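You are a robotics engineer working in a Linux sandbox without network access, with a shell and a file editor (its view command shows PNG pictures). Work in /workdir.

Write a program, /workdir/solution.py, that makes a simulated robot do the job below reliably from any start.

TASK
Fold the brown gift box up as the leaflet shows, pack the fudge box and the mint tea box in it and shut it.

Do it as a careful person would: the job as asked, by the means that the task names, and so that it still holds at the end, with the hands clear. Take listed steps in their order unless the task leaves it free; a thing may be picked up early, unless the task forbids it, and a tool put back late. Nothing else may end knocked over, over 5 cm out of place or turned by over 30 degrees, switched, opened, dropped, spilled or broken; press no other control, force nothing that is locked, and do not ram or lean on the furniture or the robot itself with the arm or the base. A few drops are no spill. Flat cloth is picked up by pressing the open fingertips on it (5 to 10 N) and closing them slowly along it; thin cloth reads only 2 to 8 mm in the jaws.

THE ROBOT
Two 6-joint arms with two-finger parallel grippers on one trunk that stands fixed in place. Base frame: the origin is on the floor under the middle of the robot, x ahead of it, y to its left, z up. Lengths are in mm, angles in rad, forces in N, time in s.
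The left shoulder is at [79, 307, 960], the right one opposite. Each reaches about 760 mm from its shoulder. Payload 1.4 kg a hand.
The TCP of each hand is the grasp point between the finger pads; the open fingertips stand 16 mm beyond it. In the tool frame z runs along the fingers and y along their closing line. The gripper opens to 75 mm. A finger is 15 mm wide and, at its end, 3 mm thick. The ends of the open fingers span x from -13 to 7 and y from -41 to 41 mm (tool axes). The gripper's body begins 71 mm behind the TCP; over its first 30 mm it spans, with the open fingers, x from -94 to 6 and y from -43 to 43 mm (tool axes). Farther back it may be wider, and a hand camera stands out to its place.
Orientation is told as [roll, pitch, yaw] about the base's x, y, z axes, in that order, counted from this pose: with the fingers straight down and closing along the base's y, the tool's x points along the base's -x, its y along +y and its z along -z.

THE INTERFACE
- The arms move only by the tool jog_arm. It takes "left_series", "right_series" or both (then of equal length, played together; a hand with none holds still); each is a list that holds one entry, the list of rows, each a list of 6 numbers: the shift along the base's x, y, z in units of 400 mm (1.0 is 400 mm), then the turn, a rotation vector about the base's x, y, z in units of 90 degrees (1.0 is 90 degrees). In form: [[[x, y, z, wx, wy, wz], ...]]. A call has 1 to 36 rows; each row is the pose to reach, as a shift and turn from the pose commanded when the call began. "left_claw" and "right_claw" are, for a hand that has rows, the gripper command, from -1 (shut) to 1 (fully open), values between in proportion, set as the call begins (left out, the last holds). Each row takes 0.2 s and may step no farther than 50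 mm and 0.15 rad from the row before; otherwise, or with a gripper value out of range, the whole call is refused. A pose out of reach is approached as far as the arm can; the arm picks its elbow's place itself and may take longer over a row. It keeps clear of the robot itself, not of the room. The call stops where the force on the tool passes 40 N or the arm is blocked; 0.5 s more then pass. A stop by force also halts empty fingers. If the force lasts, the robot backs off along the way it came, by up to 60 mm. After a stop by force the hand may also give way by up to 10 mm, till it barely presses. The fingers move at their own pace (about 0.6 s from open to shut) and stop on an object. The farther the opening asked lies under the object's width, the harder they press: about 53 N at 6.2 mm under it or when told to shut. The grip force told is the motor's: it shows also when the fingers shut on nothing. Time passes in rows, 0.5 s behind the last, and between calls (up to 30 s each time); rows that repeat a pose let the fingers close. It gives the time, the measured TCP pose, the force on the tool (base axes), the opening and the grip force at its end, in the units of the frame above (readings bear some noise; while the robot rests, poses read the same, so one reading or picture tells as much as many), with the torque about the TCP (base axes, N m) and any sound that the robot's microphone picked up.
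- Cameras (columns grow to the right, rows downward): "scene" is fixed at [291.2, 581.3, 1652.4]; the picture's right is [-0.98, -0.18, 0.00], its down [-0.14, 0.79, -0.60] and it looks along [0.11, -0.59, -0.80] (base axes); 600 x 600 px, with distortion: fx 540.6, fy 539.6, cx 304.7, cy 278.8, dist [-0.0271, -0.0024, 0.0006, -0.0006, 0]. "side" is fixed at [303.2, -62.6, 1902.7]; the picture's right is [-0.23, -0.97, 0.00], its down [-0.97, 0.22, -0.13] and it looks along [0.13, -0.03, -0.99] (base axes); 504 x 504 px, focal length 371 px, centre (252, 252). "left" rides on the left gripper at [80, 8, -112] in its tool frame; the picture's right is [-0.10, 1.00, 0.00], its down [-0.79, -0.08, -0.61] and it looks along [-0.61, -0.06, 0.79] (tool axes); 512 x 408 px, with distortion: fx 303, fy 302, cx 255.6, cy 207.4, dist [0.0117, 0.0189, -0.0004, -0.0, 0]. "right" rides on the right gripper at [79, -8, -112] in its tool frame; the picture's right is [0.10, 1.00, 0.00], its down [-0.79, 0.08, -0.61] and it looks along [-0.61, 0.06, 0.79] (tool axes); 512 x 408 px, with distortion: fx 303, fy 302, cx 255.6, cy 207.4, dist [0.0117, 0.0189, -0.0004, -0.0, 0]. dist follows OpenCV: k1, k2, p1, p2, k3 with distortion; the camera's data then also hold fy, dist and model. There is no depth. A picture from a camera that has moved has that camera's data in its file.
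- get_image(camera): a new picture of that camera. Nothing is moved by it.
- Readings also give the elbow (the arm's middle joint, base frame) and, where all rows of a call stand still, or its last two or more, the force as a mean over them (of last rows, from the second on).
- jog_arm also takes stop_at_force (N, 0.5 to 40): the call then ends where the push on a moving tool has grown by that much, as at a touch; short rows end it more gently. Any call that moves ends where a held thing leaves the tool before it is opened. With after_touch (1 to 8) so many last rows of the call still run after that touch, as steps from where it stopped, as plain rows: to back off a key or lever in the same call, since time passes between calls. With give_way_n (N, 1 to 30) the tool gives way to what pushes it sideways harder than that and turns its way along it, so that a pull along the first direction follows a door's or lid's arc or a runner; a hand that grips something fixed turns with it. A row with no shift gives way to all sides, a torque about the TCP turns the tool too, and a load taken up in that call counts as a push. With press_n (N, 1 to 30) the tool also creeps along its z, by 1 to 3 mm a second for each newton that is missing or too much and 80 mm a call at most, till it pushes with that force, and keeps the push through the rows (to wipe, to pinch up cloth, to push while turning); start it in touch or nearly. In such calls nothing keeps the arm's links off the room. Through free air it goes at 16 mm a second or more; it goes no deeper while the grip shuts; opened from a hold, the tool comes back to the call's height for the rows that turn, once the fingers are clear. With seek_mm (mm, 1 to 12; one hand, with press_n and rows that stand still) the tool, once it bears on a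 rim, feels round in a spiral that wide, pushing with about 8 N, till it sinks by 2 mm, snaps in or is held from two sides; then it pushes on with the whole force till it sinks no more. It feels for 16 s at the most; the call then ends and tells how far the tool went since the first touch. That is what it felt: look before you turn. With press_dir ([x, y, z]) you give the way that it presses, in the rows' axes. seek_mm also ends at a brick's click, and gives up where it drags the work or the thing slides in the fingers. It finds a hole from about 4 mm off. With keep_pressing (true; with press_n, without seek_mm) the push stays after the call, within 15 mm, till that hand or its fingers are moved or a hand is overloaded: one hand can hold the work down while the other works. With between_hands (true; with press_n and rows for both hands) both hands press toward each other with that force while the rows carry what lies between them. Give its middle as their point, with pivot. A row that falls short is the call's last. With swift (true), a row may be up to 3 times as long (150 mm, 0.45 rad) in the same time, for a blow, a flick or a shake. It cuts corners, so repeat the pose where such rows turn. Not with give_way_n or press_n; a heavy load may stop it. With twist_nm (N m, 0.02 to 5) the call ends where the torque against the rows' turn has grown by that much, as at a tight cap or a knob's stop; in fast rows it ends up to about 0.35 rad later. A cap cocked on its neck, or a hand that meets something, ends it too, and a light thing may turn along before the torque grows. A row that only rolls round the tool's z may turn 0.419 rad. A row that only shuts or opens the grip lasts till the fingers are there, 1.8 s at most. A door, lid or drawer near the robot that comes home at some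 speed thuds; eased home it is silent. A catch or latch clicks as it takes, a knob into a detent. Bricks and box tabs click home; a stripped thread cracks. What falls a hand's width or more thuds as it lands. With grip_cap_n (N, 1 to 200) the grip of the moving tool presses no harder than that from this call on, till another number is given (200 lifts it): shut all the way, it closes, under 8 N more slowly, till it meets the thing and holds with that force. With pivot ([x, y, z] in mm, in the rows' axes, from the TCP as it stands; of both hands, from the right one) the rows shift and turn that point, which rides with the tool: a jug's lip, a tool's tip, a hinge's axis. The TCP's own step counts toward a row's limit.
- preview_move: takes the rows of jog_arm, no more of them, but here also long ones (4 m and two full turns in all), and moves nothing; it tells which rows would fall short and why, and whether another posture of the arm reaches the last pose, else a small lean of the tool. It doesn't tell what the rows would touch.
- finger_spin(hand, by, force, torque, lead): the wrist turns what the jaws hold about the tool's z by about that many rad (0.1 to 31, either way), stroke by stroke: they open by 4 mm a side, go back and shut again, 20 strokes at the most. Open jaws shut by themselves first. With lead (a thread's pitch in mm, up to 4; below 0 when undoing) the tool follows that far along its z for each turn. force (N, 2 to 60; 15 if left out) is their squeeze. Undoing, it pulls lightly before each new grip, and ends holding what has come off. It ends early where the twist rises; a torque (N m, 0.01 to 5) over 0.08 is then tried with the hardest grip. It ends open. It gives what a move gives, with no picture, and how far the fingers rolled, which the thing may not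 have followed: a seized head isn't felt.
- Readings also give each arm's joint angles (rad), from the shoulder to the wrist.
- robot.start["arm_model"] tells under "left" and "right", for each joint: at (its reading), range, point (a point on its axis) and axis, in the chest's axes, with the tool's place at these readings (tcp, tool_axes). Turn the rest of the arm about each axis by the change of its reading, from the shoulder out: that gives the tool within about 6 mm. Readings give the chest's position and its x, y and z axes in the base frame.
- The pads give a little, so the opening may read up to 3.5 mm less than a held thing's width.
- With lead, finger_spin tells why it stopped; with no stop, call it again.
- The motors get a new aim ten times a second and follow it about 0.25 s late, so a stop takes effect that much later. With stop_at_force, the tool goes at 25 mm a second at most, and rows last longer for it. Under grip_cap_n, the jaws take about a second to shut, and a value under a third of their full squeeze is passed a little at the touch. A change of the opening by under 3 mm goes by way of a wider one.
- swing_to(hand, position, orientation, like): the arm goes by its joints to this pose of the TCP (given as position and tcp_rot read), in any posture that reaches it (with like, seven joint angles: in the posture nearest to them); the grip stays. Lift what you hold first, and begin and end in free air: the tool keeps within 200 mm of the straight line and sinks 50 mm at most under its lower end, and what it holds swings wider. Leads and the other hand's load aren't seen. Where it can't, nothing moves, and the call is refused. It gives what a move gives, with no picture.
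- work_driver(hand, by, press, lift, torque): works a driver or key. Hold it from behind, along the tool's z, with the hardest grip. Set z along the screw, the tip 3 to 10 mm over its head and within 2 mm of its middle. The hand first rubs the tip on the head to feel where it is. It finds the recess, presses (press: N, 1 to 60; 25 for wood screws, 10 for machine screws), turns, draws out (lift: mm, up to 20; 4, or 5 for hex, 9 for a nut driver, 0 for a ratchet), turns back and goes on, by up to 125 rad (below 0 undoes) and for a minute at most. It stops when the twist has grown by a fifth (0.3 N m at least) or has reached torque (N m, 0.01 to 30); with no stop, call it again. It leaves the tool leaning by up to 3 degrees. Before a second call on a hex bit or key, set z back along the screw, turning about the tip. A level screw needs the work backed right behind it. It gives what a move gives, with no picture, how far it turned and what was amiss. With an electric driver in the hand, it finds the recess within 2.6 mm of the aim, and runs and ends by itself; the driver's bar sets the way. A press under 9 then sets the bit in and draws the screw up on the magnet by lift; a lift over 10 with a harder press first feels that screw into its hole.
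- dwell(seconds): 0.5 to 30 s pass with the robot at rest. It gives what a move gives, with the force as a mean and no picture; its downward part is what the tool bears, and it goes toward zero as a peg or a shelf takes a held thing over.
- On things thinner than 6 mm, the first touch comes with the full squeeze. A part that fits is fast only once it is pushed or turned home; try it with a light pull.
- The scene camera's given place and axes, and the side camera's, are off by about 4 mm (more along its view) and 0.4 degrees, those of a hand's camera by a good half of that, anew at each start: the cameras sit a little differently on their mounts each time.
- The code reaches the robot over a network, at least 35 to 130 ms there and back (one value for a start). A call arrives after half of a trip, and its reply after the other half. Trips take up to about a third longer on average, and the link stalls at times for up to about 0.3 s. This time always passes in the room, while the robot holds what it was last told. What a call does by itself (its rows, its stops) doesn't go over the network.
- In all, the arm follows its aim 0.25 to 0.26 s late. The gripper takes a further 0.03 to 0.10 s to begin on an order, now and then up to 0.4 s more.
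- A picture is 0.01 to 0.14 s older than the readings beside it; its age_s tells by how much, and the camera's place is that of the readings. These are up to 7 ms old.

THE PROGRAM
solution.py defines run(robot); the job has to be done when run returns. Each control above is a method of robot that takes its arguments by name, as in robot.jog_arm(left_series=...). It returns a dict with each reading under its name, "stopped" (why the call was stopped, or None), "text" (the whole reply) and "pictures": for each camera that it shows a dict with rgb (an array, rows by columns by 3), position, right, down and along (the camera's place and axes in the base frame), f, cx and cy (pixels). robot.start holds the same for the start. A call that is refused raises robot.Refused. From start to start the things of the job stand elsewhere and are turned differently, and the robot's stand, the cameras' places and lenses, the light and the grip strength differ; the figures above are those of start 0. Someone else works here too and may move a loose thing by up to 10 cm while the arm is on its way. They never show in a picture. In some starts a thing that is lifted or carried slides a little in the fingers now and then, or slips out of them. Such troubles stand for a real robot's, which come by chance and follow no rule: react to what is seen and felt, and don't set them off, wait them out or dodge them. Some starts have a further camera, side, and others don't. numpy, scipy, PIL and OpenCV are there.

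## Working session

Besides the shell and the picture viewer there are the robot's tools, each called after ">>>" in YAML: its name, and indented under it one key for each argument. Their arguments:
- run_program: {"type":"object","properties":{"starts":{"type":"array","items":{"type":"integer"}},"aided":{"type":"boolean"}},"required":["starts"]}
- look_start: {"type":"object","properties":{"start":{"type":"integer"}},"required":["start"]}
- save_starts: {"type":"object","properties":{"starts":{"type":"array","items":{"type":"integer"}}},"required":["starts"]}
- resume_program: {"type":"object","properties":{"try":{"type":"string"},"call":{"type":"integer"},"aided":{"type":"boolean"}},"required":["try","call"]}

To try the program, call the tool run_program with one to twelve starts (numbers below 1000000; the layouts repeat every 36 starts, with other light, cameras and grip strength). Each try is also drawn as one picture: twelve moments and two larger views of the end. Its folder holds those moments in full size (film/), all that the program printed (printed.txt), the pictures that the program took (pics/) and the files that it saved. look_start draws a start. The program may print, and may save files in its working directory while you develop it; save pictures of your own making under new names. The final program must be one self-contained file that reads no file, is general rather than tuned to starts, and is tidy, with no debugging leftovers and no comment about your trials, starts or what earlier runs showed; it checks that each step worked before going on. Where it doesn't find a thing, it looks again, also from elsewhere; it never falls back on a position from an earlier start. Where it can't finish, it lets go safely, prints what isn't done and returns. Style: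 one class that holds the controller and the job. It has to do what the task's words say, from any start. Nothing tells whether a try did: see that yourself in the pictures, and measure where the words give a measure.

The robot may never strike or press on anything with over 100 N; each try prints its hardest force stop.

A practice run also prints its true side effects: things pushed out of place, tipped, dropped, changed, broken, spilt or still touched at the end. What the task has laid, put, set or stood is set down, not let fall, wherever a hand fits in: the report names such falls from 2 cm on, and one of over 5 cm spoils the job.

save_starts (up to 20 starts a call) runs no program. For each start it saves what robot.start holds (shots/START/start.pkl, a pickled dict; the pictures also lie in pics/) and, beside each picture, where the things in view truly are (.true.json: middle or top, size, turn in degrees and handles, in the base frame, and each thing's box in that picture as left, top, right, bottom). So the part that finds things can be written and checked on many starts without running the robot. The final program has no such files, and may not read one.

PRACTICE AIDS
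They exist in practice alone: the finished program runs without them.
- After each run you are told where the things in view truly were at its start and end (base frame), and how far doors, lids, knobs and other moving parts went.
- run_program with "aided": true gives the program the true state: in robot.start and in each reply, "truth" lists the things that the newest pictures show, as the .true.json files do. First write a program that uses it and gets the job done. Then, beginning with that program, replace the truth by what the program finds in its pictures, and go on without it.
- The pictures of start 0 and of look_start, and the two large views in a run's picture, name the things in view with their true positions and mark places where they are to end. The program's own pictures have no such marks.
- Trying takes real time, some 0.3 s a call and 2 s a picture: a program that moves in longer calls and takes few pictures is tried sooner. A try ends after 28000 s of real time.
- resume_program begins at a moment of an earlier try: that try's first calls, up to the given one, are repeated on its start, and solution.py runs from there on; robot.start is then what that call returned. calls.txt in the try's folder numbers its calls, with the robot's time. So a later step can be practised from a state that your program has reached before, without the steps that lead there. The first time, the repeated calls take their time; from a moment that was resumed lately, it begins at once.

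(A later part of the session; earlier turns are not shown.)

```bash
cd /workdir && cat src/e_fold.py src/f_pack.py
```

```text
    # ------------------------------------------------------------------ holding and moving the box

    def touch(self, hand, point, axes, way, push=(0, 0, 0), gap=0.0, box=None):
        """The pose in which the fingers' end, coming along this way, just meets a point."""
        corners = np.array([(x, s * (gap / 2 + 3), 0) for x in (-8, 6) for s in (1, -1)]) @ axes.T
        weights = np.exp(corners @ unit(way) / 1.5)
        return self.at(hand, point - weights @ corners / weights.sum(), axes, push, box)

    def pad(self, hand, point, axes, finger, push=(0, 0, 0), gap=OPEN):
        """The pose in which the end of one finger's pad is at a point; finger is 1 or -1 along the tool's y."""
        return self.at(hand, point - axes[:, 1] * finger * gap / 2, axes, push)

    def hold(self, hand, spot, axes, force=20.0, above=60):
        """Sets a shut hand on the card from above and leaves it pressing there."""
        def pose(height, push=0.0):
            return self.touch(hand, vec(*spot, 3) - axes[:, 2] * (height - 3), axes, DOWN, push * DOWN)

        self.move({hand: [pose(above), pose(12)]}, gaps={hand: 0})
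        self.move({hand: [pose(3), pose(3, force)]}, step=5)

    def feel_table(self, hand, pose):
        """Goes to a pose in which a finger should just touch the table, presses lightly and learns where it does."""
        tip, axes, _ = pose
        self.move({hand: [(tip + (0, 0, 10), axes, np.zeros(3)), pose, (tip, axes, 6 * DOWN)]}, step=12, rest=1)
        self.arms[hand].rise += np.clip(self.true_pose(hand)[0][2] - tip[2], -8, 8)
        self.trace(f'felt {self.arms[hand].rise:.1f}')

    def lift(self, hand, height=60, **options):
        """Takes a hand straight up."""
        tip, axes, _ = self.true_pose(hand, self.arms[hand].aim)
        self.move({hand: [(tip, axes, np.zeros(3)), (tip + (0, 0, height), axes, np.zeros(3))]}, **options)

    def drag(self, goal, spots, force=7.0, above=60):
        """Slides the box to a new pose under two fingertips; spots are their places in the box's frame."""
        def poses(box, height, push=0.0, pull=np.zeros(3)):
            return {hand: self.touch(hand, (turn('z', box[2]) @ vec(*spot, height) + (*box[:2], 0)) * (1, SIDE[hand], 1),
                                     tool(22, 8, -75), DOWN, push * DOWN + pull * (1, SIDE[hand], 1), box=np.zeros(3))
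                    for hand, spot in zip(HANDS, spots)}

        def ways(*stages):
            return {hand: [stage[hand] for stage in stages] for hand in HANDS}

        self.move(ways(poses(self.box, above), poses(self.box, 12)), gaps=dict.fromkeys(HANDS, 0))
        self.move(ways(poses(self.box, 3), poses(self.box, 3, force)), step=5)
        stages = []
        for before, box in zip(np.linspace(self.box, goal, 7), np.linspace(self.box, goal, 7)[1:]):
            start, stage = poses(before, 3), poses(box, 3, force)
            stages.append({hand: (tip, axes, push + 0.4 * force * (tip - start[hand][0]) / (np.linalg.norm(tip - start[hand][0]) + 1))
                           for hand, (tip, axes, push) in stage.items()})
        self.move(ways(*stages), step=12)
        for _ in range(3):
            misses = {hand: (tip - self.true_pose(hand)[0]) * (1, 1, 0) for hand, (tip, _, _) in stages[-1].items()}
            self.trace('drag')
            if max(map(np.linalg.norm, misses.values())) < 4:
                break
            self.move({hand: (self.true_pose(hand, self.arms[hand].aim)[0] + misses[hand], *stages[-1][hand][1:])
                       for hand in HANDS}, step=8, rest=1)
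        self.move(ways(poses(goal, 3, force), poses(goal, 3), poses(goal, 15), poses(goal, above)), step=15)
        self.box = np.array(goal, float)

    # ------------------------------------------------------------------ folding

    def trace(self, tag):
        pass

    def pinch_up(self, hand, hinge, edge, axes, angle=50, press=21.0, above=60):
        """Pinches a flat flap between its hinge and its free edge and rocks the hand, which bends the flap up."""
        hinge, edge = vec(*hinge, 3), vec(*edge, 3)
        along, width = unit(edge - hinge), np.linalg.norm(edge - hinge)
        foot = edge - (OPEN - 6) * along

        def pose(degrees, height=0.0, force=0.0, gap=OPEN):
            rock = expm(np.cross(along, -DOWN) * np.radians(degrees - tilt))
            return self.at(hand, foot + rock @ along * gap / 2 - height * DOWN, rock @ axes, force * DOWN)

        for tilt in (2.0, 2.8, 1.0, 2.0, 3.3, 0.3):
            self.move({hand: [pose(0, above), pose(0, 35)]}, gaps={hand: OPEN}, grip_cap_n=200)
            self.measure(by=hand)
            self.move({hand: [pose(0, 10), pose(0, 5), pose(0), pose(0, 0, press)]}, step=8, rest=1)
            self.grip({hand: 0}, rows=5, grip_cap_n=14)
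            gap = self.gap(hand)
            self.trace('pinched')
            if gap > width - 4:
                self.move({hand: [pose(degrees, 0, press, gap) for degrees in np.linspace(0, angle, 9)[1:]]},
                          step=8, firm=False)
                self.trace('rocked')
            if self.gap(hand) > width - 8 and gap > width - 4:
                self.move({hand: [pose(angle, 0, 4), pose(angle - 6, 0, 2), pose(angle - 12, 8), pose(angle - 25, above)]},
                          step=15, gaps={hand: OPEN}, grip_cap_n=200)
                self.renew_command()
                return
            self.lift(hand, 25, gaps={hand: self.gap(hand) + 4})
            self.renew_command()
        raise RuntimeError('a flap could not be lifted')

    def fold_front_wall(self):
        def pose(angle, pushing=True, offset=(0, 0, 0)):
            fold = turn('y', angle)
            radius = np.interp(angle, (20, 45, 90), (66, 58, 44))
            sink = np.interp(angle, (20, 45, 70), (14, 14, 0))
            force = np.interp(angle, (15, 30, 50, 135, 146), (0, 2.5, 4, 7, 10)) * pushing
            way = turn('y', max(angle, 80))[:, 2]
            return self.touch('right', vec(-64, 55, 1.5) + fold @ vec(-radius, 0, -1.5 - sink) + offset,
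                              tool(28, np.interp(angle, (40, 130), (5, 25)), -90), way, force * way)

        holding = tool(33, -5, -90)
        self.move({'right': pose(20, False, (-8, 0, 90)), 'left': self.at('left', (38, 85, 80), holding)},
                  gaps=dict.fromkeys(HANDS, 0))
        self.hold('left', (38, 35), holding, 18)
        self.measure('front wall', by='right')
        self.move({'right': [pose(20, False, (-8, 0, z)) for z in (40, 0)]})
        for angles in ((20, 30, 40, 50), (60, 70, 80, 90), (100, 110, 120, 130, 138, 146)):
            self.move({'right': [pose(angle) for angle in angles]}, step=8, rest=1)
            self.trace(angles[-1])
        self.wait(6)
        self.move({'right': [pose(angle, False) for angle in (120, 100, 80, 70)] + [pose(70, False, (0, 0, 70))]}, step=15)
        self.angles['front wall'] = 86
        self.lift('left', 90)

    def fold_back_wall(self):
        def gripping(angle, out=0.0, slant=26):
            fold = turn('y', -angle)
            ear = fold @ turn('x', np.interp(angle, (35, 70, 115, 160), (8, 0, 0, -22)))
            axes = ear @ turn('z', -slant) @ tool(90)
            return self.at('left', vec(64, 100, 1.5) + ear @ vec(42, 40 + out, 0), axes)

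        def under(back, height):
            axes = turn('z', -26) @ turn('y', 4) @ tool(62)
            return self.pad('left', vec(104 + back * sin(26), 140 + back * cos(26), height), axes, 1, gap=44)

        holding = tool(30, 10, -90)
        self.swing({'left': under(45, 60)}, {'left': 44})
        self.move({'right': self.at('right', (0, 100, 100), holding)}, gaps={'right': 0})
        self.hold('right', (15, 45), holding, 12)
        self.measure('back wall', 'left back ear')
        self.feel_table('left', under(42, 2.5))
        self.move({'left': [under(42, 9), under(30, 7.5), under(0, 8)]}, step=12)
        self.trace(14)
        self.move({'left': gripping(35)}, step=12, rest=3, gaps={'left': 0})
        self.trace(35)
        self.park('right')
        start, goal = self.box.copy(), vec(410, -45, 7)
        for angles in ((45, 55, 65, 75, 85, 95), (105, 115, 125), (135, 145, 152, 160)):
            way = []
            for angle in angles:
                self.box = start + np.clip((angle - 65) / 60, 0, 1) * (goal - start)
                way.append(gripping(angle))
            self.move({'left': way}, step=12, rest=1)
            self.trace(angle)
        self.wait(6)
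        start, goal, way = self.box.copy(), vec(390, 0, 0), []
        for angle in (145, 130, 110, 95, 88):
            self.box = start + np.clip((140 - angle) / 45, 0, 1) * (goal - start)
            way.append(gripping(angle))
        self.move({'left': way}, step=15)
        self.angles['back wall'] = 86
        self.grip({'left': 42})
        self.move({'left': [gripping(88, 30, 28), gripping(88, 60, 45)]})
        self.trace(75)

    def hold_front_wall(self, hand, place):
        """Grips the front wall from above, slides the box to this place and holds it down there."""
        axes = tool(33, 0, -90)

        def pose(back, press=0.0):
            return self.at(hand, vec(-65, 45, 35) - axes[:, 2] * back, axes, press * DOWN)

        self.move({hand: [pose(110), pose(55)]}, gaps={hand: 56})
        self.move({hand: pose(0)}, step=15)
        self.grip({hand: 0}, rows=4)
        self.box = np.array(place, float)
        self.move({hand: [pose(0), pose(0, 11)]}, step=10)
        self.trace('held')

    def hold_back_ear(self, hand):
        """Grips a folded back ear lightly and presses it down on the floor, which stands the back wall upright."""
        def pose(wall, back=0.0, press=0.0):
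            axes = tool(-2, 0.75 * wall - 37, 0)
            return self.at(hand, vec(64, 100, 1.5) + turn('y', -wall) @ vec(37, 0, 48) - axes[:, 2] * back, axes, press * DOWN)

        self.move({hand: [pose(70, 100), pose(70, 50)]}, gaps={hand: 50})
        self.move({hand: pose(70)}, step=15)
        self.grip({hand: 0.6}, rows=4)
        self.trace('ear gripped')
        self.move({hand: [pose(82, 0, 2), pose(91, 0, 4), pose(91, 0, 16)]}, step=6, rest=1)
        self.trace('ear held')

    def let_go(self, hand, gap=45):
        """Ends a hand's push, opens it and draws it back along its fingers."""
        tip, axes, _ = self.true_pose(hand, self.arms[hand].aim)
        self.move({hand: (tip, axes, np.zeros(3))})
        self.grip({hand: gap}, rows=2)
        self.move({hand: (tip - 80 * axes[:, 2], axes, np.zeros(3))}, step=20)

    def sweep(self, hand, hinge, leans, force, far):
        """Sweeps a flap far inward about an upright hinge with a shut hand, so that it comes to rest square."""
        s = np.sign(hinge[0])

        def pose(angle, pushing=True, offset=(0, 0, 0)):
            axes = tool(*(np.interp(angle, (0, 90, 150), row) for row in leans))
            way = vec(-s * cos(angle), -sin(angle), 0)
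            point = hinge + 44 * vec(-s * sin(angle), cos(angle), 0) - 1.5 * way + offset
            point[2] = min(point[2], 160)
            return self.touch(hand, point, axes, way, pushing * np.interp(angle, (0, 150), (0, force)) * way)

        self.move({hand: [pose(-50, False, (0, 70, 90)), pose(-50, False, (0, 45, 25))]}, gaps={hand: 0})
        self.move({hand: [pose(angle) for angle in (-50, -25, 0, 25, 50, 75)]}, step=12)
        self.trace('half')
        self.move({hand: [pose(angle) for angle in np.linspace(95, far, 4)]}, step=10, rest=1)
        self.trace('far')
        self.wait(5)
        self.move({hand: [pose(angle, False) for angle in (125, 95, 65)] + [pose(65, False, (0, 50, 70))]}, step=15)
        self.trace('left')

    def fold_ear(self, hand, wall):
        if wall == 'back':
            self.sweep(hand, vec(65, 100, 24), ((45, 45, 45), (30, 33, 35), (20, 20, 34)), 2.2, 152)
        else:
            self.sweep(hand, vec(-65, 100, 24), ((28, 40, 42), (20, 12, -5), (-90, -85, -75)), 2.2, 152)
        self.angles[f'{hand} {wall} ear'] = 90

    def side_point(self, outer, roll, reach):
        """A point on the inner wall's outside, and the way into the card there; roll is the turn from the outer wall."""
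        top, inner = outer + roll / 4, outer + roll
        way = vec(0, -sin(inner), cos(inner))
        return vec(0, 103.3 + 65 * cos(outer) + 6.7 * cos(top) + reach * cos(inner),
                   1.5 + 65 * sin(outer) + 6.7 * sin(top) + reach * sin(inner)) - 1.5 * way, way

    def raise_side(self, hand):
        """Stands a side's outer wall up."""
        def pose(radius, angle, out, force=0.0):
            way = vec(0, -sin(angle), cos(angle))
            point = vec(0, 103.3 + radius * cos(angle), 1.5 + radius * sin(angle)) - 1.5 * way
            return self.touch(hand, point, tool(out, 25, 0), way, force * way)

        def low(v, z, out=55):
            return self.touch(hand, vec(0, v, z), tool(out, 25, 0), DOWN)

        self.move({hand: [low(265, 50), low(262, 25)]}, gaps={hand: 0})
        self.measure(hand + ' inner wall', by=hand)
        self.feel_table(hand, low(258, 0))
        self.move({hand: [low(258, 7), low(245, 6), low(222, 6)]}, step=10)
        self.move({hand: [pose(118, 10, 55), pose(117, 20, 55, 1), pose(115, 35, 52, 1), pose(113, 50, 48, 1),
                          pose(111, 62, 45, 1), pose(109, 74, 42, 1)]}, step=12, rest=4)
        self.trace('lifted')
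        self.move({hand: [pose(110, 50, 48), pose(110, 28, 55), pose(100, 14, 55), pose(76, 16, 55)]}, step=15, rest=1)
        self.trace('deep')
        self.move({hand: [pose(74, angle, 58 - angle / 5, 0.5 + angle / 60) for angle in (25, 40, 55, 70, 85, 98)]}, step=10, rest=1)
        self.trace('up')
        self.wait(5)
        self.move({hand: [pose(74, angle, 58 - angle / 5) for angle in (80, 60, 45)] + [pose(115, 48, 40)]}, step=20)
        self.trace('rests')
        self.angles[hand + ' outer wall'] = 58

    def roll_side(self, hand):
        """Rolls the inner wall over with one finger while the other backs the outer wall, and presses it home."""
        def pose(outer, roll, out, gap, back=0.0):
            point, way = self.side_point(outer, roll, 47)
            axes = tool(out, np.interp(roll, (60, 150), (28, 45)), 0)
            return self.pad(hand, point + (15, 0, 0) - (back + np.interp(roll, (30, 100), (3, 0))) * way, axes, -1, gap=gap)

        names = [f'{hand} {name}' for name in ('outer wall', 'inner wall')]
        self.measure(*names, by=hand)
        outer, roll = (self.angles[name] for name in names)
        self.move({hand: pose(outer, roll, 38, OPEN, 20)}, gaps={hand: OPEN})
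        self.move({hand: [pose(outer, roll, 38, OPEN), pose(90, max(roll, 35), 32, OPEN), pose(92, max(roll, 60), 30, OPEN)]}, step=10)
        self.trace('roll 60')
        for roll, out, gap in ((90, 26, 66), (120, 10, 50), (150, 0, 32), (170, 0, 17)):
            self.move({hand: [pose(90, roll - 12, out + 4, gap), pose(90, roll, out, gap)]}, step=8, gaps={hand: gap}, rest=1)
            self.trace(f'roll {roll}')

    def press_home(self, hand):
        """Presses a rolled side wall down with the gripper's throat, squeezing it lightly, till its tabs click in."""
        def astride(top, press=0.0):
            axes = tool(0, 45, 0)
            return self.at(hand, vec(-32, 100, top) - axes @ THROAT, axes, press * DOWN)

        self.clicks = 0
        self.move({hand: astride(76)}, gaps={hand: 9.3}, rest=2)
        self.box[1] += SIDE[hand] * (self.place_of(hand)[1] - 100)
        self.trace('loose')
        self.arms[hand].bears = THROAT
        for press, gap in ((16, 9.3), (26, 9.3), (32, 9.3), (32, 8.6), (35, 8.0), (37, 9.3)):
            self.move({hand: astride(69, press)}, step=4, gaps={hand: gap}, rest=4)
            self.trace(f'press {press} {gap}')
            if self.clicks >= 2:
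                break
        self.move({hand: astride(69)})
        self.arms[hand].bears = np.zeros(3)
        self.grip({hand: 30})
        self.lift(hand, 80)
        self.angles.update({'back wall': 88, 'front wall': 88, f'{hand} outer wall': 90, f'{hand} wall top': 80,
                            f'{hand} inner wall': 100})
        self.trace('free')

    # ------------------------------------------------------------------ the small boxes

    def room(self, hand, pose):
        """How much room a hand has in this pose: to the trunk, the wall and the leaflet, and in its joints."""
        q = self.posture(hand, *pose[:2])
        if q is None:
            return -np.inf
        tip, axes, axis, point = self.chain(hand, q)
        balls = np.r_[tip + np.array([(80, 0, -128), (-15, 0, -100), (-70, 0, -90)]) @ axes.T,
                      [point[4] - 40 * axis[4], point[4] + 40 * axis[4]]]
        trunk = np.hypot(np.maximum(balls[:, 0] - 152, 0), balls[:, 2] - np.clip(balls[:, 2], *TRUNK)) - 15
        ahead, left, up = ((balls - (*self.leaflet[:2], TABLE)) @ turn('z', self.leaflet[2])).T
        leaflet = np.hypot(np.maximum(0.47 * up - 0.88 * ahead, 0), np.maximum(left, 0))
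        limits = self.arms[hand].limits
        return min((np.min([trunk, leaflet, balls[:, 1] - self.table[2]], axis=0) - (20, 48, 48, 36, 36)).min(),
                   2 * np.degrees(np.minimum(q - limits[:, 0], limits[:, 1] - q).min()) - 12)

    def grasp_pose(self, hand, place, lean, back=0.0, height=9.0):
        axes = tool(0, lean, 0)
        return self.at(hand, vec(0, 0, height) - back * axes[:, 2], axes, box=place)

    def choose_grasp(self, hand, place, leans):
        """The way round and the lean with most room for gripping a small box across its width, or None."""
        grasps = [(vec(*place[:2], yaw), lean) for lean in leans for yaw in (place[2] + 90) % 180 + vec(-270, -90, 90)
                  if abs(yaw) < 115]
        rooms = [min(40, *(self.room(hand, self.grasp_pose(hand, *grasp, back)) for back in (0, 70))) for grasp in grasps]
        return grasps[int(np.argmax(rooms))] if max(rooms, default=0) > 0 else None

    def find_item(self, name):
        """Looks for a small box with all cameras, from one place after another."""
        for spot in [PARK] + SURVEY + [(450, 330, 230, 0, 25, 0), (330, 330, 230, 0, 0, 45)]:
            self.hover(spot)
            place = self.spot_item(name, [self.look(camera) for camera in (*HANDS, *self.fixed)])
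            if place is not None:
                self.items[name] = place
                return
        raise RuntimeError(f'the {name} is not to be seen')

    def pick(self, hand, name, place, lean, floor=0.0):
        """Looks at a small box from close by, grips it and lifts it a little."""
        for _ in range(3):
            self.move({hand: [self.grasp_pose(hand, place, lean, 70, 70), self.grasp_pose(hand, place, lean, 70)]},
                      gaps={hand: OPEN}, rest=1)
            before = place
            place, fit = self.fit_item(name, self.look(hand), lambda x: self.item_corners(name, x, floor), place, (16, 16, 8))
            self.trace(f'item {place} {fit:.2f}')
            if fit < 0.7:
                raise RuntimeError(f'the {name} is no longer where it was')
            self.items[name] = place
            if np.linalg.norm(place - before) < 15:
                break
        self.move({hand: [self.grasp_pose(hand, place, lean, back, 9 + floor) for back in (40, 0)]}, step=12, rest=1)
        self.grip({hand: 0}, rows=5, grip_cap_n=30)
        self.trace('gripped')
        self.move({hand: self.grasp_pose(hand, place, lean, 0, 35 + floor)}, step=12, tries=1)
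        self.check_grip(hand, name)

    def check_grip(self, hand, name):
        if abs(self.gap(hand) - ITEMS[name][1] + 1) > 5:
            raise RuntimeError(f'the {name} is not in the hand')

    def in_hand(self, hand, name, axes):
        """How far the middle of a held box's bottom lies from the fingertips, as its near end shows."""
        def corners(x):
            return view.tip + (CORNERS * ITEMS[name] + (x[0], 0, x[1] - 9)) @ axes @ view.tool.T

        self.check_grip(hand, name)
        view = self.look(hand)
        view.clear[int(self.project(view, view.tip)[0][1]) - 30:] = False
        x, fit = self.fit_item(name, view, corners, np.zeros(2), (6, 4))
        self.trace(f'in hand {x} {fit:.2f}')
        return vec(x[0], 0, x[1]) * (fit > 0.7) - (0, 0, 9)

    def set_down(self, hand, name, lean, frame, spots, floor=0.0):
        """Carries the held box by way of these spots in a frame, lowers it till it bears and lets go."""
        axes = tool(0, lean, 0)
        middle = self.in_hand(hand, name, axes)

        def pose(spot, press=0.0):
            return self.at(hand, spot - middle, axes, press * DOWN, frame)

        goal = vec(*spots[-1][:2], floor)
        self.move({hand: [pose(vec(*spot)) for spot in spots] + [pose(goal + (0, 0, 12))]}, step=12, tries=1)
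        self.check_grip(hand, name)
        self.move({hand: [pose(goal), pose(goal, 3)]}, step=4, rest=1, tries=1)
        self.trace('down')
        self.grip({hand: ITEMS[name][1] + 9}, grip_cap_n=200)
        self.move({hand: [pose(goal), pose(goal + (-8, 0, 30)), pose(goal + (-25, 0, 100))]}, step=15)

    def store(self, hand, name, spot):
        """Lays a small box at a spot beside the work, lengthwise ahead."""
        leans = [lean for lean in (30, 15, 0, 45, -15) if self.room(hand, self.grasp_pose(hand, spot, lean)) > 0]
        grasp = self.choose_grasp(hand, self.items[name], leans)
        if grasp is None:
            self.draw_near(hand, name, spot)
            return
        self.pick(hand, name, *grasp)
        self.move({hand: self.grasp_pose(hand, spot, grasp[1], 0, 40)}, step=15, tries=1)
        self.set_down(hand, name, grasp[1], spot, [(0, 0, 25)])
        self.items[name] = spot

    def draw_near(self, hand, name, spot):
        """Slides a small box that is out of the grip's reach toward a spot, under a fingertip."""
        start = self.items[name]
        way = unit(spot[:2] - start[:2])

        def pose(slid, height, press=0.0, trial=None):
            return self.touch(hand, vec(0, 0, height), axes if trial is None else trial, DOWN, press * DOWN,
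                              box=(*start[:2] + slid * way, 0))

        axes = max((tool(10, 0, -90), tool(10, 25, -60), tool(15, 45, -30)),
                   key=lambda trial: self.room(hand, pose(0, 20, 0, trial)))
        self.move({hand: [pose(0, 90), pose(0, 32)]}, gaps={hand: 0})
        self.move({hand: [pose(0, 20), pose(0, 20, 6), pose(110, 20, 6), pose(110, 20), pose(110, 60)]}, step=10)
        self.items[name] = vec(*start[:2] + 100 * way, start[2])

    def look_inside(self, hand, name):
        """Where a small box lies in the gift box, in its frame, or None."""
        self.move({hand: self.at(hand, (-10, 25, 135), tool(5, 10, -90))}, gaps={hand: OPEN}, rest=1)
        view = self.look(hand)
        rim = np.array([(u, v, 67) for u in (-61, 61) for v in (-93, 93)])
        view.clear &= self.cover(view, rim @ turn('z', self.box[2]).T + (*self.box[:2], TABLE))
        place = self.spot_item(name, [view])
        if place is None:
            return None
        self.items[name], fit = self.fit_item(name, view, lambda x: self.item_corners(name, x, 3), place, (8, 8, 6))
        self.trace(f'inside {self.items[name]} {fit:.2f}')
        return (self.item_corners(name, self.items[name]) - (*self.box[:2], TABLE)) @ turn('z', self.box[2])

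    def pack(self, hand, name, place, lean):
        """Puts a small box into the gift box on this hand's side, against the back wall."""
        u = 65 - ITEMS[name][0] / 2
        self.pick(hand, name, place, lean)
        self.move({hand: [self.at(hand, (-20, 260, 50), tool(0, lean, 0)),
                          self.at(hand, (-20, 190, 95), tool(0, lean, 0))]}, step=20, tries=1)
        self.set_down(hand, name, lean, self.box, [(u - 20, 190, 86), (u - 15, 40, 88), (u, 40, 80), (u, 40, 50)], 3)
```

```bash
cd /workdir && cp -r src /tmp/src_055; for f in exp/g3.py exp/i1.py exp/i2.py exp/j1.py exp/j2.py exp/k1.py exp/l1.py exp/l3.py; do echo "#### $f"; cat $f; done; ls exp; cat tools/build.py tools/devtail.py
```

```text
#### exp/g3.py
def experiment(g):
    g.drag(vec(355, 40, 23), [(0, 190), (0, -190)]); g.park(); g.measure(); g.mark('pose1')
    g.move({'left': g.at('left', (-95, -65, 80), tool(18, 0, -90))})
    g.pinch_up('left', (-64, -65), (-128.7, -65), tool(18, 0, -90))
    g.angles['front wall'] = 20
    g.pinch_up('left', (64, 121), (125, 121), tool(0, 0, -90))
    g.angles['back wall'] = 15
    g.mark('lift1')
    g.fold_front_wall()
    g.mark('front')
    g.fold_back_wall()
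    g.park()
    g.measure('front wall', 'back wall', 'lid', 'left back ear')
    g.mark('back')
#### exp/i1.py
def experiment(g):
    for hand in HANDS:
        g.move({hand: g.at(hand, (0, 205, 90), tool(0, 25, 0))})
        g.pinch_up(hand, (0, 175), (0, 238), tool(0, 25, 0), 48)
        g.angles[hand + ' inner wall'] = 20
        g.park(hand)
    g.measure()
    g.hold_front_wall('left')
    g.mark('held')
    for wall in ('back', 'front'):
        g.fold_ear('right', wall)
    g.mark('ears')
    g.raise_side('right')
    g.mark('raised')
    g.roll_side('right')
    g.snap('left', 'right', 'scene')
    g.mark('side')
#### exp/i2.py
def experiment(g):
    g.let_go('left'); g.park(); g.measure()
    g.hold_front_wall('right')
    for wall in ('back', 'front'):
        g.fold_ear('left', wall)
    g.let_go('right'); g.park(); g.measure()
    g.mark('ears2')
    g.hold_back_ear('left')
    g.angles['back wall'] = 90
    g.mark('held')
    g.raise_side('right')
    g.mark('raised')
    g.roll_side('right')
    g.snap('left', 'right', 'scene')
    g.mark('side')
#### exp/j1.py
def experiment(g):
    Dev.only = 'left (outer|inner|wall|back|front)|k wall|t wall'; Dev.fine = 0
    g.angles.update({'back wall': 88, 'front wall': 88, 'right outer wall': 90, 'right wall top': 80, 'right inner wall': 100})
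    g.let_go('left', 30); g.park(); g.renew_command(); g.measure()
    g.hold_front_wall('right', (420, 0, -2))
    g.mark('held')
    g.raise_side('left')
    g.mark('raised')
    g.roll_side('left')
    g.mark('rolled')
    g.press_home('left')
    g.let_go('right'); g.park(); g.renew_command(); g.measure()
    Dev.only = ''
    g.mark('sides')
#### exp/j2.py
def experiment(g):
    Dev.only = 'left (outer|inner|wall)|k wall'; Dev.fine = 1
    g.let_go('right'); g.park('right')
    g.press_home('left')
    g.park(); g.renew_command(); g.measure()
    Dev.only = ''
    g.mark('sides')
#### exp/k1.py
def experiment(g):
    Dev.only = 'lid'; Dev.fine = 0
    def tr():
        for n in ITEMS: t = g.robot.truth.get(n); print('   T', n, t['centre'], t['yaw'], t['tilt'])
    print(g.table, g.leaflet)
    for hand, name in zip(HANDS, ITEMS):
        g.find_item(name); print(name, g.items[name])
    for hand, name in zip(HANDS, ITEMS):
        if g.choose_grasp(hand, g.items[name], (30,)) is None:
            g.store(hand, name, vec(420, SIDE[hand] * 400, 0)); tr()
        g.pack(hand, name, *g.choose_grasp(hand, g.items[name], (30,)))
        c = g.look_inside(hand, name); print(c.min(0), c.max(0)); tr()
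        g.park(hand); g.measure()
    g.mark('packed')
#### exp/l1.py
def experiment(g):
    Dev.only = 'lid|tuck'; Dev.fine = 0
    g.hold_front_wall('right', (395, 0, 0)); g.let_go('right'); g.park(); g.measure()
    for hand in HANDS:
        g.hold_lid(OTHER[hand])
        g.fold_wing(hand)
        g.park(hand)
        if hand == 'left':
            g.let_go('right'); g.park('right'); g.measure()
    g.mark('wings')
    g.bend_flap('left')
    g.park(); g.measure('lid', 'tuck flap')
    g.mark('flap')
#### exp/l3.py
def experiment(g):
    Dev.only = 'lid|tuck|front wall|back wall'; Dev.fine = 0
    g.crease_lid('left')
    g.park(); g.measure('lid')
    g.mark('creased')
    g.tuck_in()
    g.park()
    g.wait(10)
    g.mark('tucked')
    g.snap('left', 'right', 'scene')
c1.py
e1.py
e2.py
e3.py
e4.py
e5.py
f1.py
f2.py
f3.py
f4.py
f5.py
g1.py
g2.py
g3.py
g4.py
h1.py
h2.py
h3.py
h4.py
h5.py
i1.py
i2.py
i3.py
j1.py
j2.py
k1.py
l1.py
l2.py
l3.py
l4.py
lib0.py
lib1.py
p1.py
"""build.py EXPERIMENT [RUN_DIR_PREFIX MARK] -> solution.py (dev)"""
import sys,glob,pickle,zlib,base64
src=''.join(open(f).read() for f in sorted(glob.glob('/workdir/src/[a-y]_*.py')))
res=None
if len(sys.argv)>2:
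    d=sorted(glob.glob(f'/workdir/runs/{sys.argv[2]}*'))[0]
    m=pickle.load(open(d+'/log.pkl','rb'))['marks'][sys.argv[3]]
    res=base64.b64encode(zlib.compress(pickle.dumps(m))).decode(); print('resume',d.split('/')[-1],'call',m[0])
out=src+open('/workdir/tools/devtail.py').read()+f'\nRESUME = {res!r}\n'+open(f'/workdir/exp/{sys.argv[1]}.py').read()
compile(out,'s','exec'); open('/workdir/solution.py','w').write(out)

# ======== development harness
import pickle, base64, traceback, zlib
np.set_printoptions(suppress=True, precision=1, linewidth=200)
class Tap:
    def __init__(s, robot, n=0):
        s.r = robot; s.start = robot.start; s.n = n; s.log = []; s.truth = {}; s.note(robot.start); s.job = None
    def note(s, rep):
        for t in rep.get('truth') or []: s.truth[t['name'].replace('brown gift box ', '')] = t
    def __getattr__(s, name):
        def call(**kw):
            rep = getattr(s.r, name)(**kw); s.n += 1; s.note(rep)
            slim = dict(rep); slim['pictures'] = {k: {a: b for a, b in p.items() if a != 'rgb'} for k, p in (rep.get('pictures') or {}).items()}
            s.log.append((s.n, name, kw, slim, s.job.state() if name == 'get_image' else None))
            if name != 'get_image':
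                extra = [l for l in rep['text'].split('\n') if l.strip() and not any(k in l for k in ('time_s', '_position', 'tcp_rot', 'ft_force', '_moment', 'finger_gap', 'gripper_force', 'joint angles', '_elbow', 'joints allow', 'chest ', 'stops so far', 'mean', 'head pan'))]
                if extra: print(f'   #{s.n} NOTE', str(extra)[:300])
            return rep
        return call
def short(n): return ''.join(w[0].upper() if w in HANDS else w[:2] for w in n.split())
class Dev(GiftBoxPacker):
    marks = {}; unsure = False; clicks = 0; fine = 0; only = ''
    def state(s): return pickle.dumps({k: v for k, v in s.__dict__.items() if k not in ('robot', 'reading', 'views')} | {'reading': {k: v for k, v in s.reading.items() if k not in ('pictures', 'truth', 'arm_model')}})
    def mark(s, name):
        s.marks[name] = (s.robot.n, s.state(), dict(s.robot.truth)); print(f'== {name} call {s.robot.n} t={s.reading["time_s"]:.0f}', s.true())
    def true(s):
        T = s.robot.truth; b = T.get('brown gift box')
        return ' '.join(f"{short(n)}={t['now']:.{s.fine}f}" for n, t in sorted(T.items()) if 'now' in t and abs(t['now']) > 1.5 and re.search(s.only, n)) + (f" box{[int(x) for x in b['centre']]}{b['yaw'] + 90:.0f}/{b['tilt']}" if b else '')
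    def say(s, tag='', hands=HANDS):
        out = []
        for h in hands:
            tip, R, _ = s.true_pose(h); t2, R2, _ = s.true_pose(h, s.arms[h].aim); m = turn('z', -s.box[2]) * vec(1, SIDE[h], 1)[:, None]
            out.append(f"{h[0].upper()}{s.place_of(h).round().astype(int)} e{(m @ (tip - t2)).round().astype(int)} a{np.degrees(np.linalg.norm(logm(R @ R2.T))):.0f} F{(m @ s.reading[h + '_ft_force']).round().astype(int)} g{s.gap(h):.1f}")
        print(f'#{s.robot.n}', tag, ' '.join(out), '|', s.true())
    def trace(s, tag): s.say(tag, [h for h in HANDS if s.arms[h].push[2] > -10 and s.place_of(h)[1] < 290] or HANDS)
    def measure(s, *hinges, **kw):
        b = s.box.copy(); sup = GiftBoxPacker.measure(s, *hinges, **kw)
        print(f'#{s.robot.n} EST {sup:.2f} {s.box} d{s.box - b}', ' '.join(f'{short(n)}={s.angles[n]:.0f}' for n in hinges), '|', s.true()); return sup
    est = measure
    def snap(s, *names):
        for n in names: s.robot.get_image(camera=n) if n in HANDS or n in s.fixed else None
def run(robot):
    if RESUME:
        n, st, T = pickle.loads(zlib.decompress(base64.b64decode(RESUME)))
        g = Dev.__new__(Dev); g.__dict__.update(pickle.loads(st)); g.robot = Tap(robot, n); g.robot.truth = T | g.robot.truth
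    else:
        g = Dev(Tap(robot))
    g.robot.job = g
    for a in g.arms.values(): a.__dict__.setdefault('rise', 0.0); a.__dict__.setdefault('bears', np.zeros(3))
    try: experiment(g)
    except Exception: print(traceback.format_exc()[-700:]); g.say('died')
    finally:
        pickle.dump(dict(log=g.robot.log, marks=g.marks, end=g.state()), open('log.pkl', 'wb'))
```

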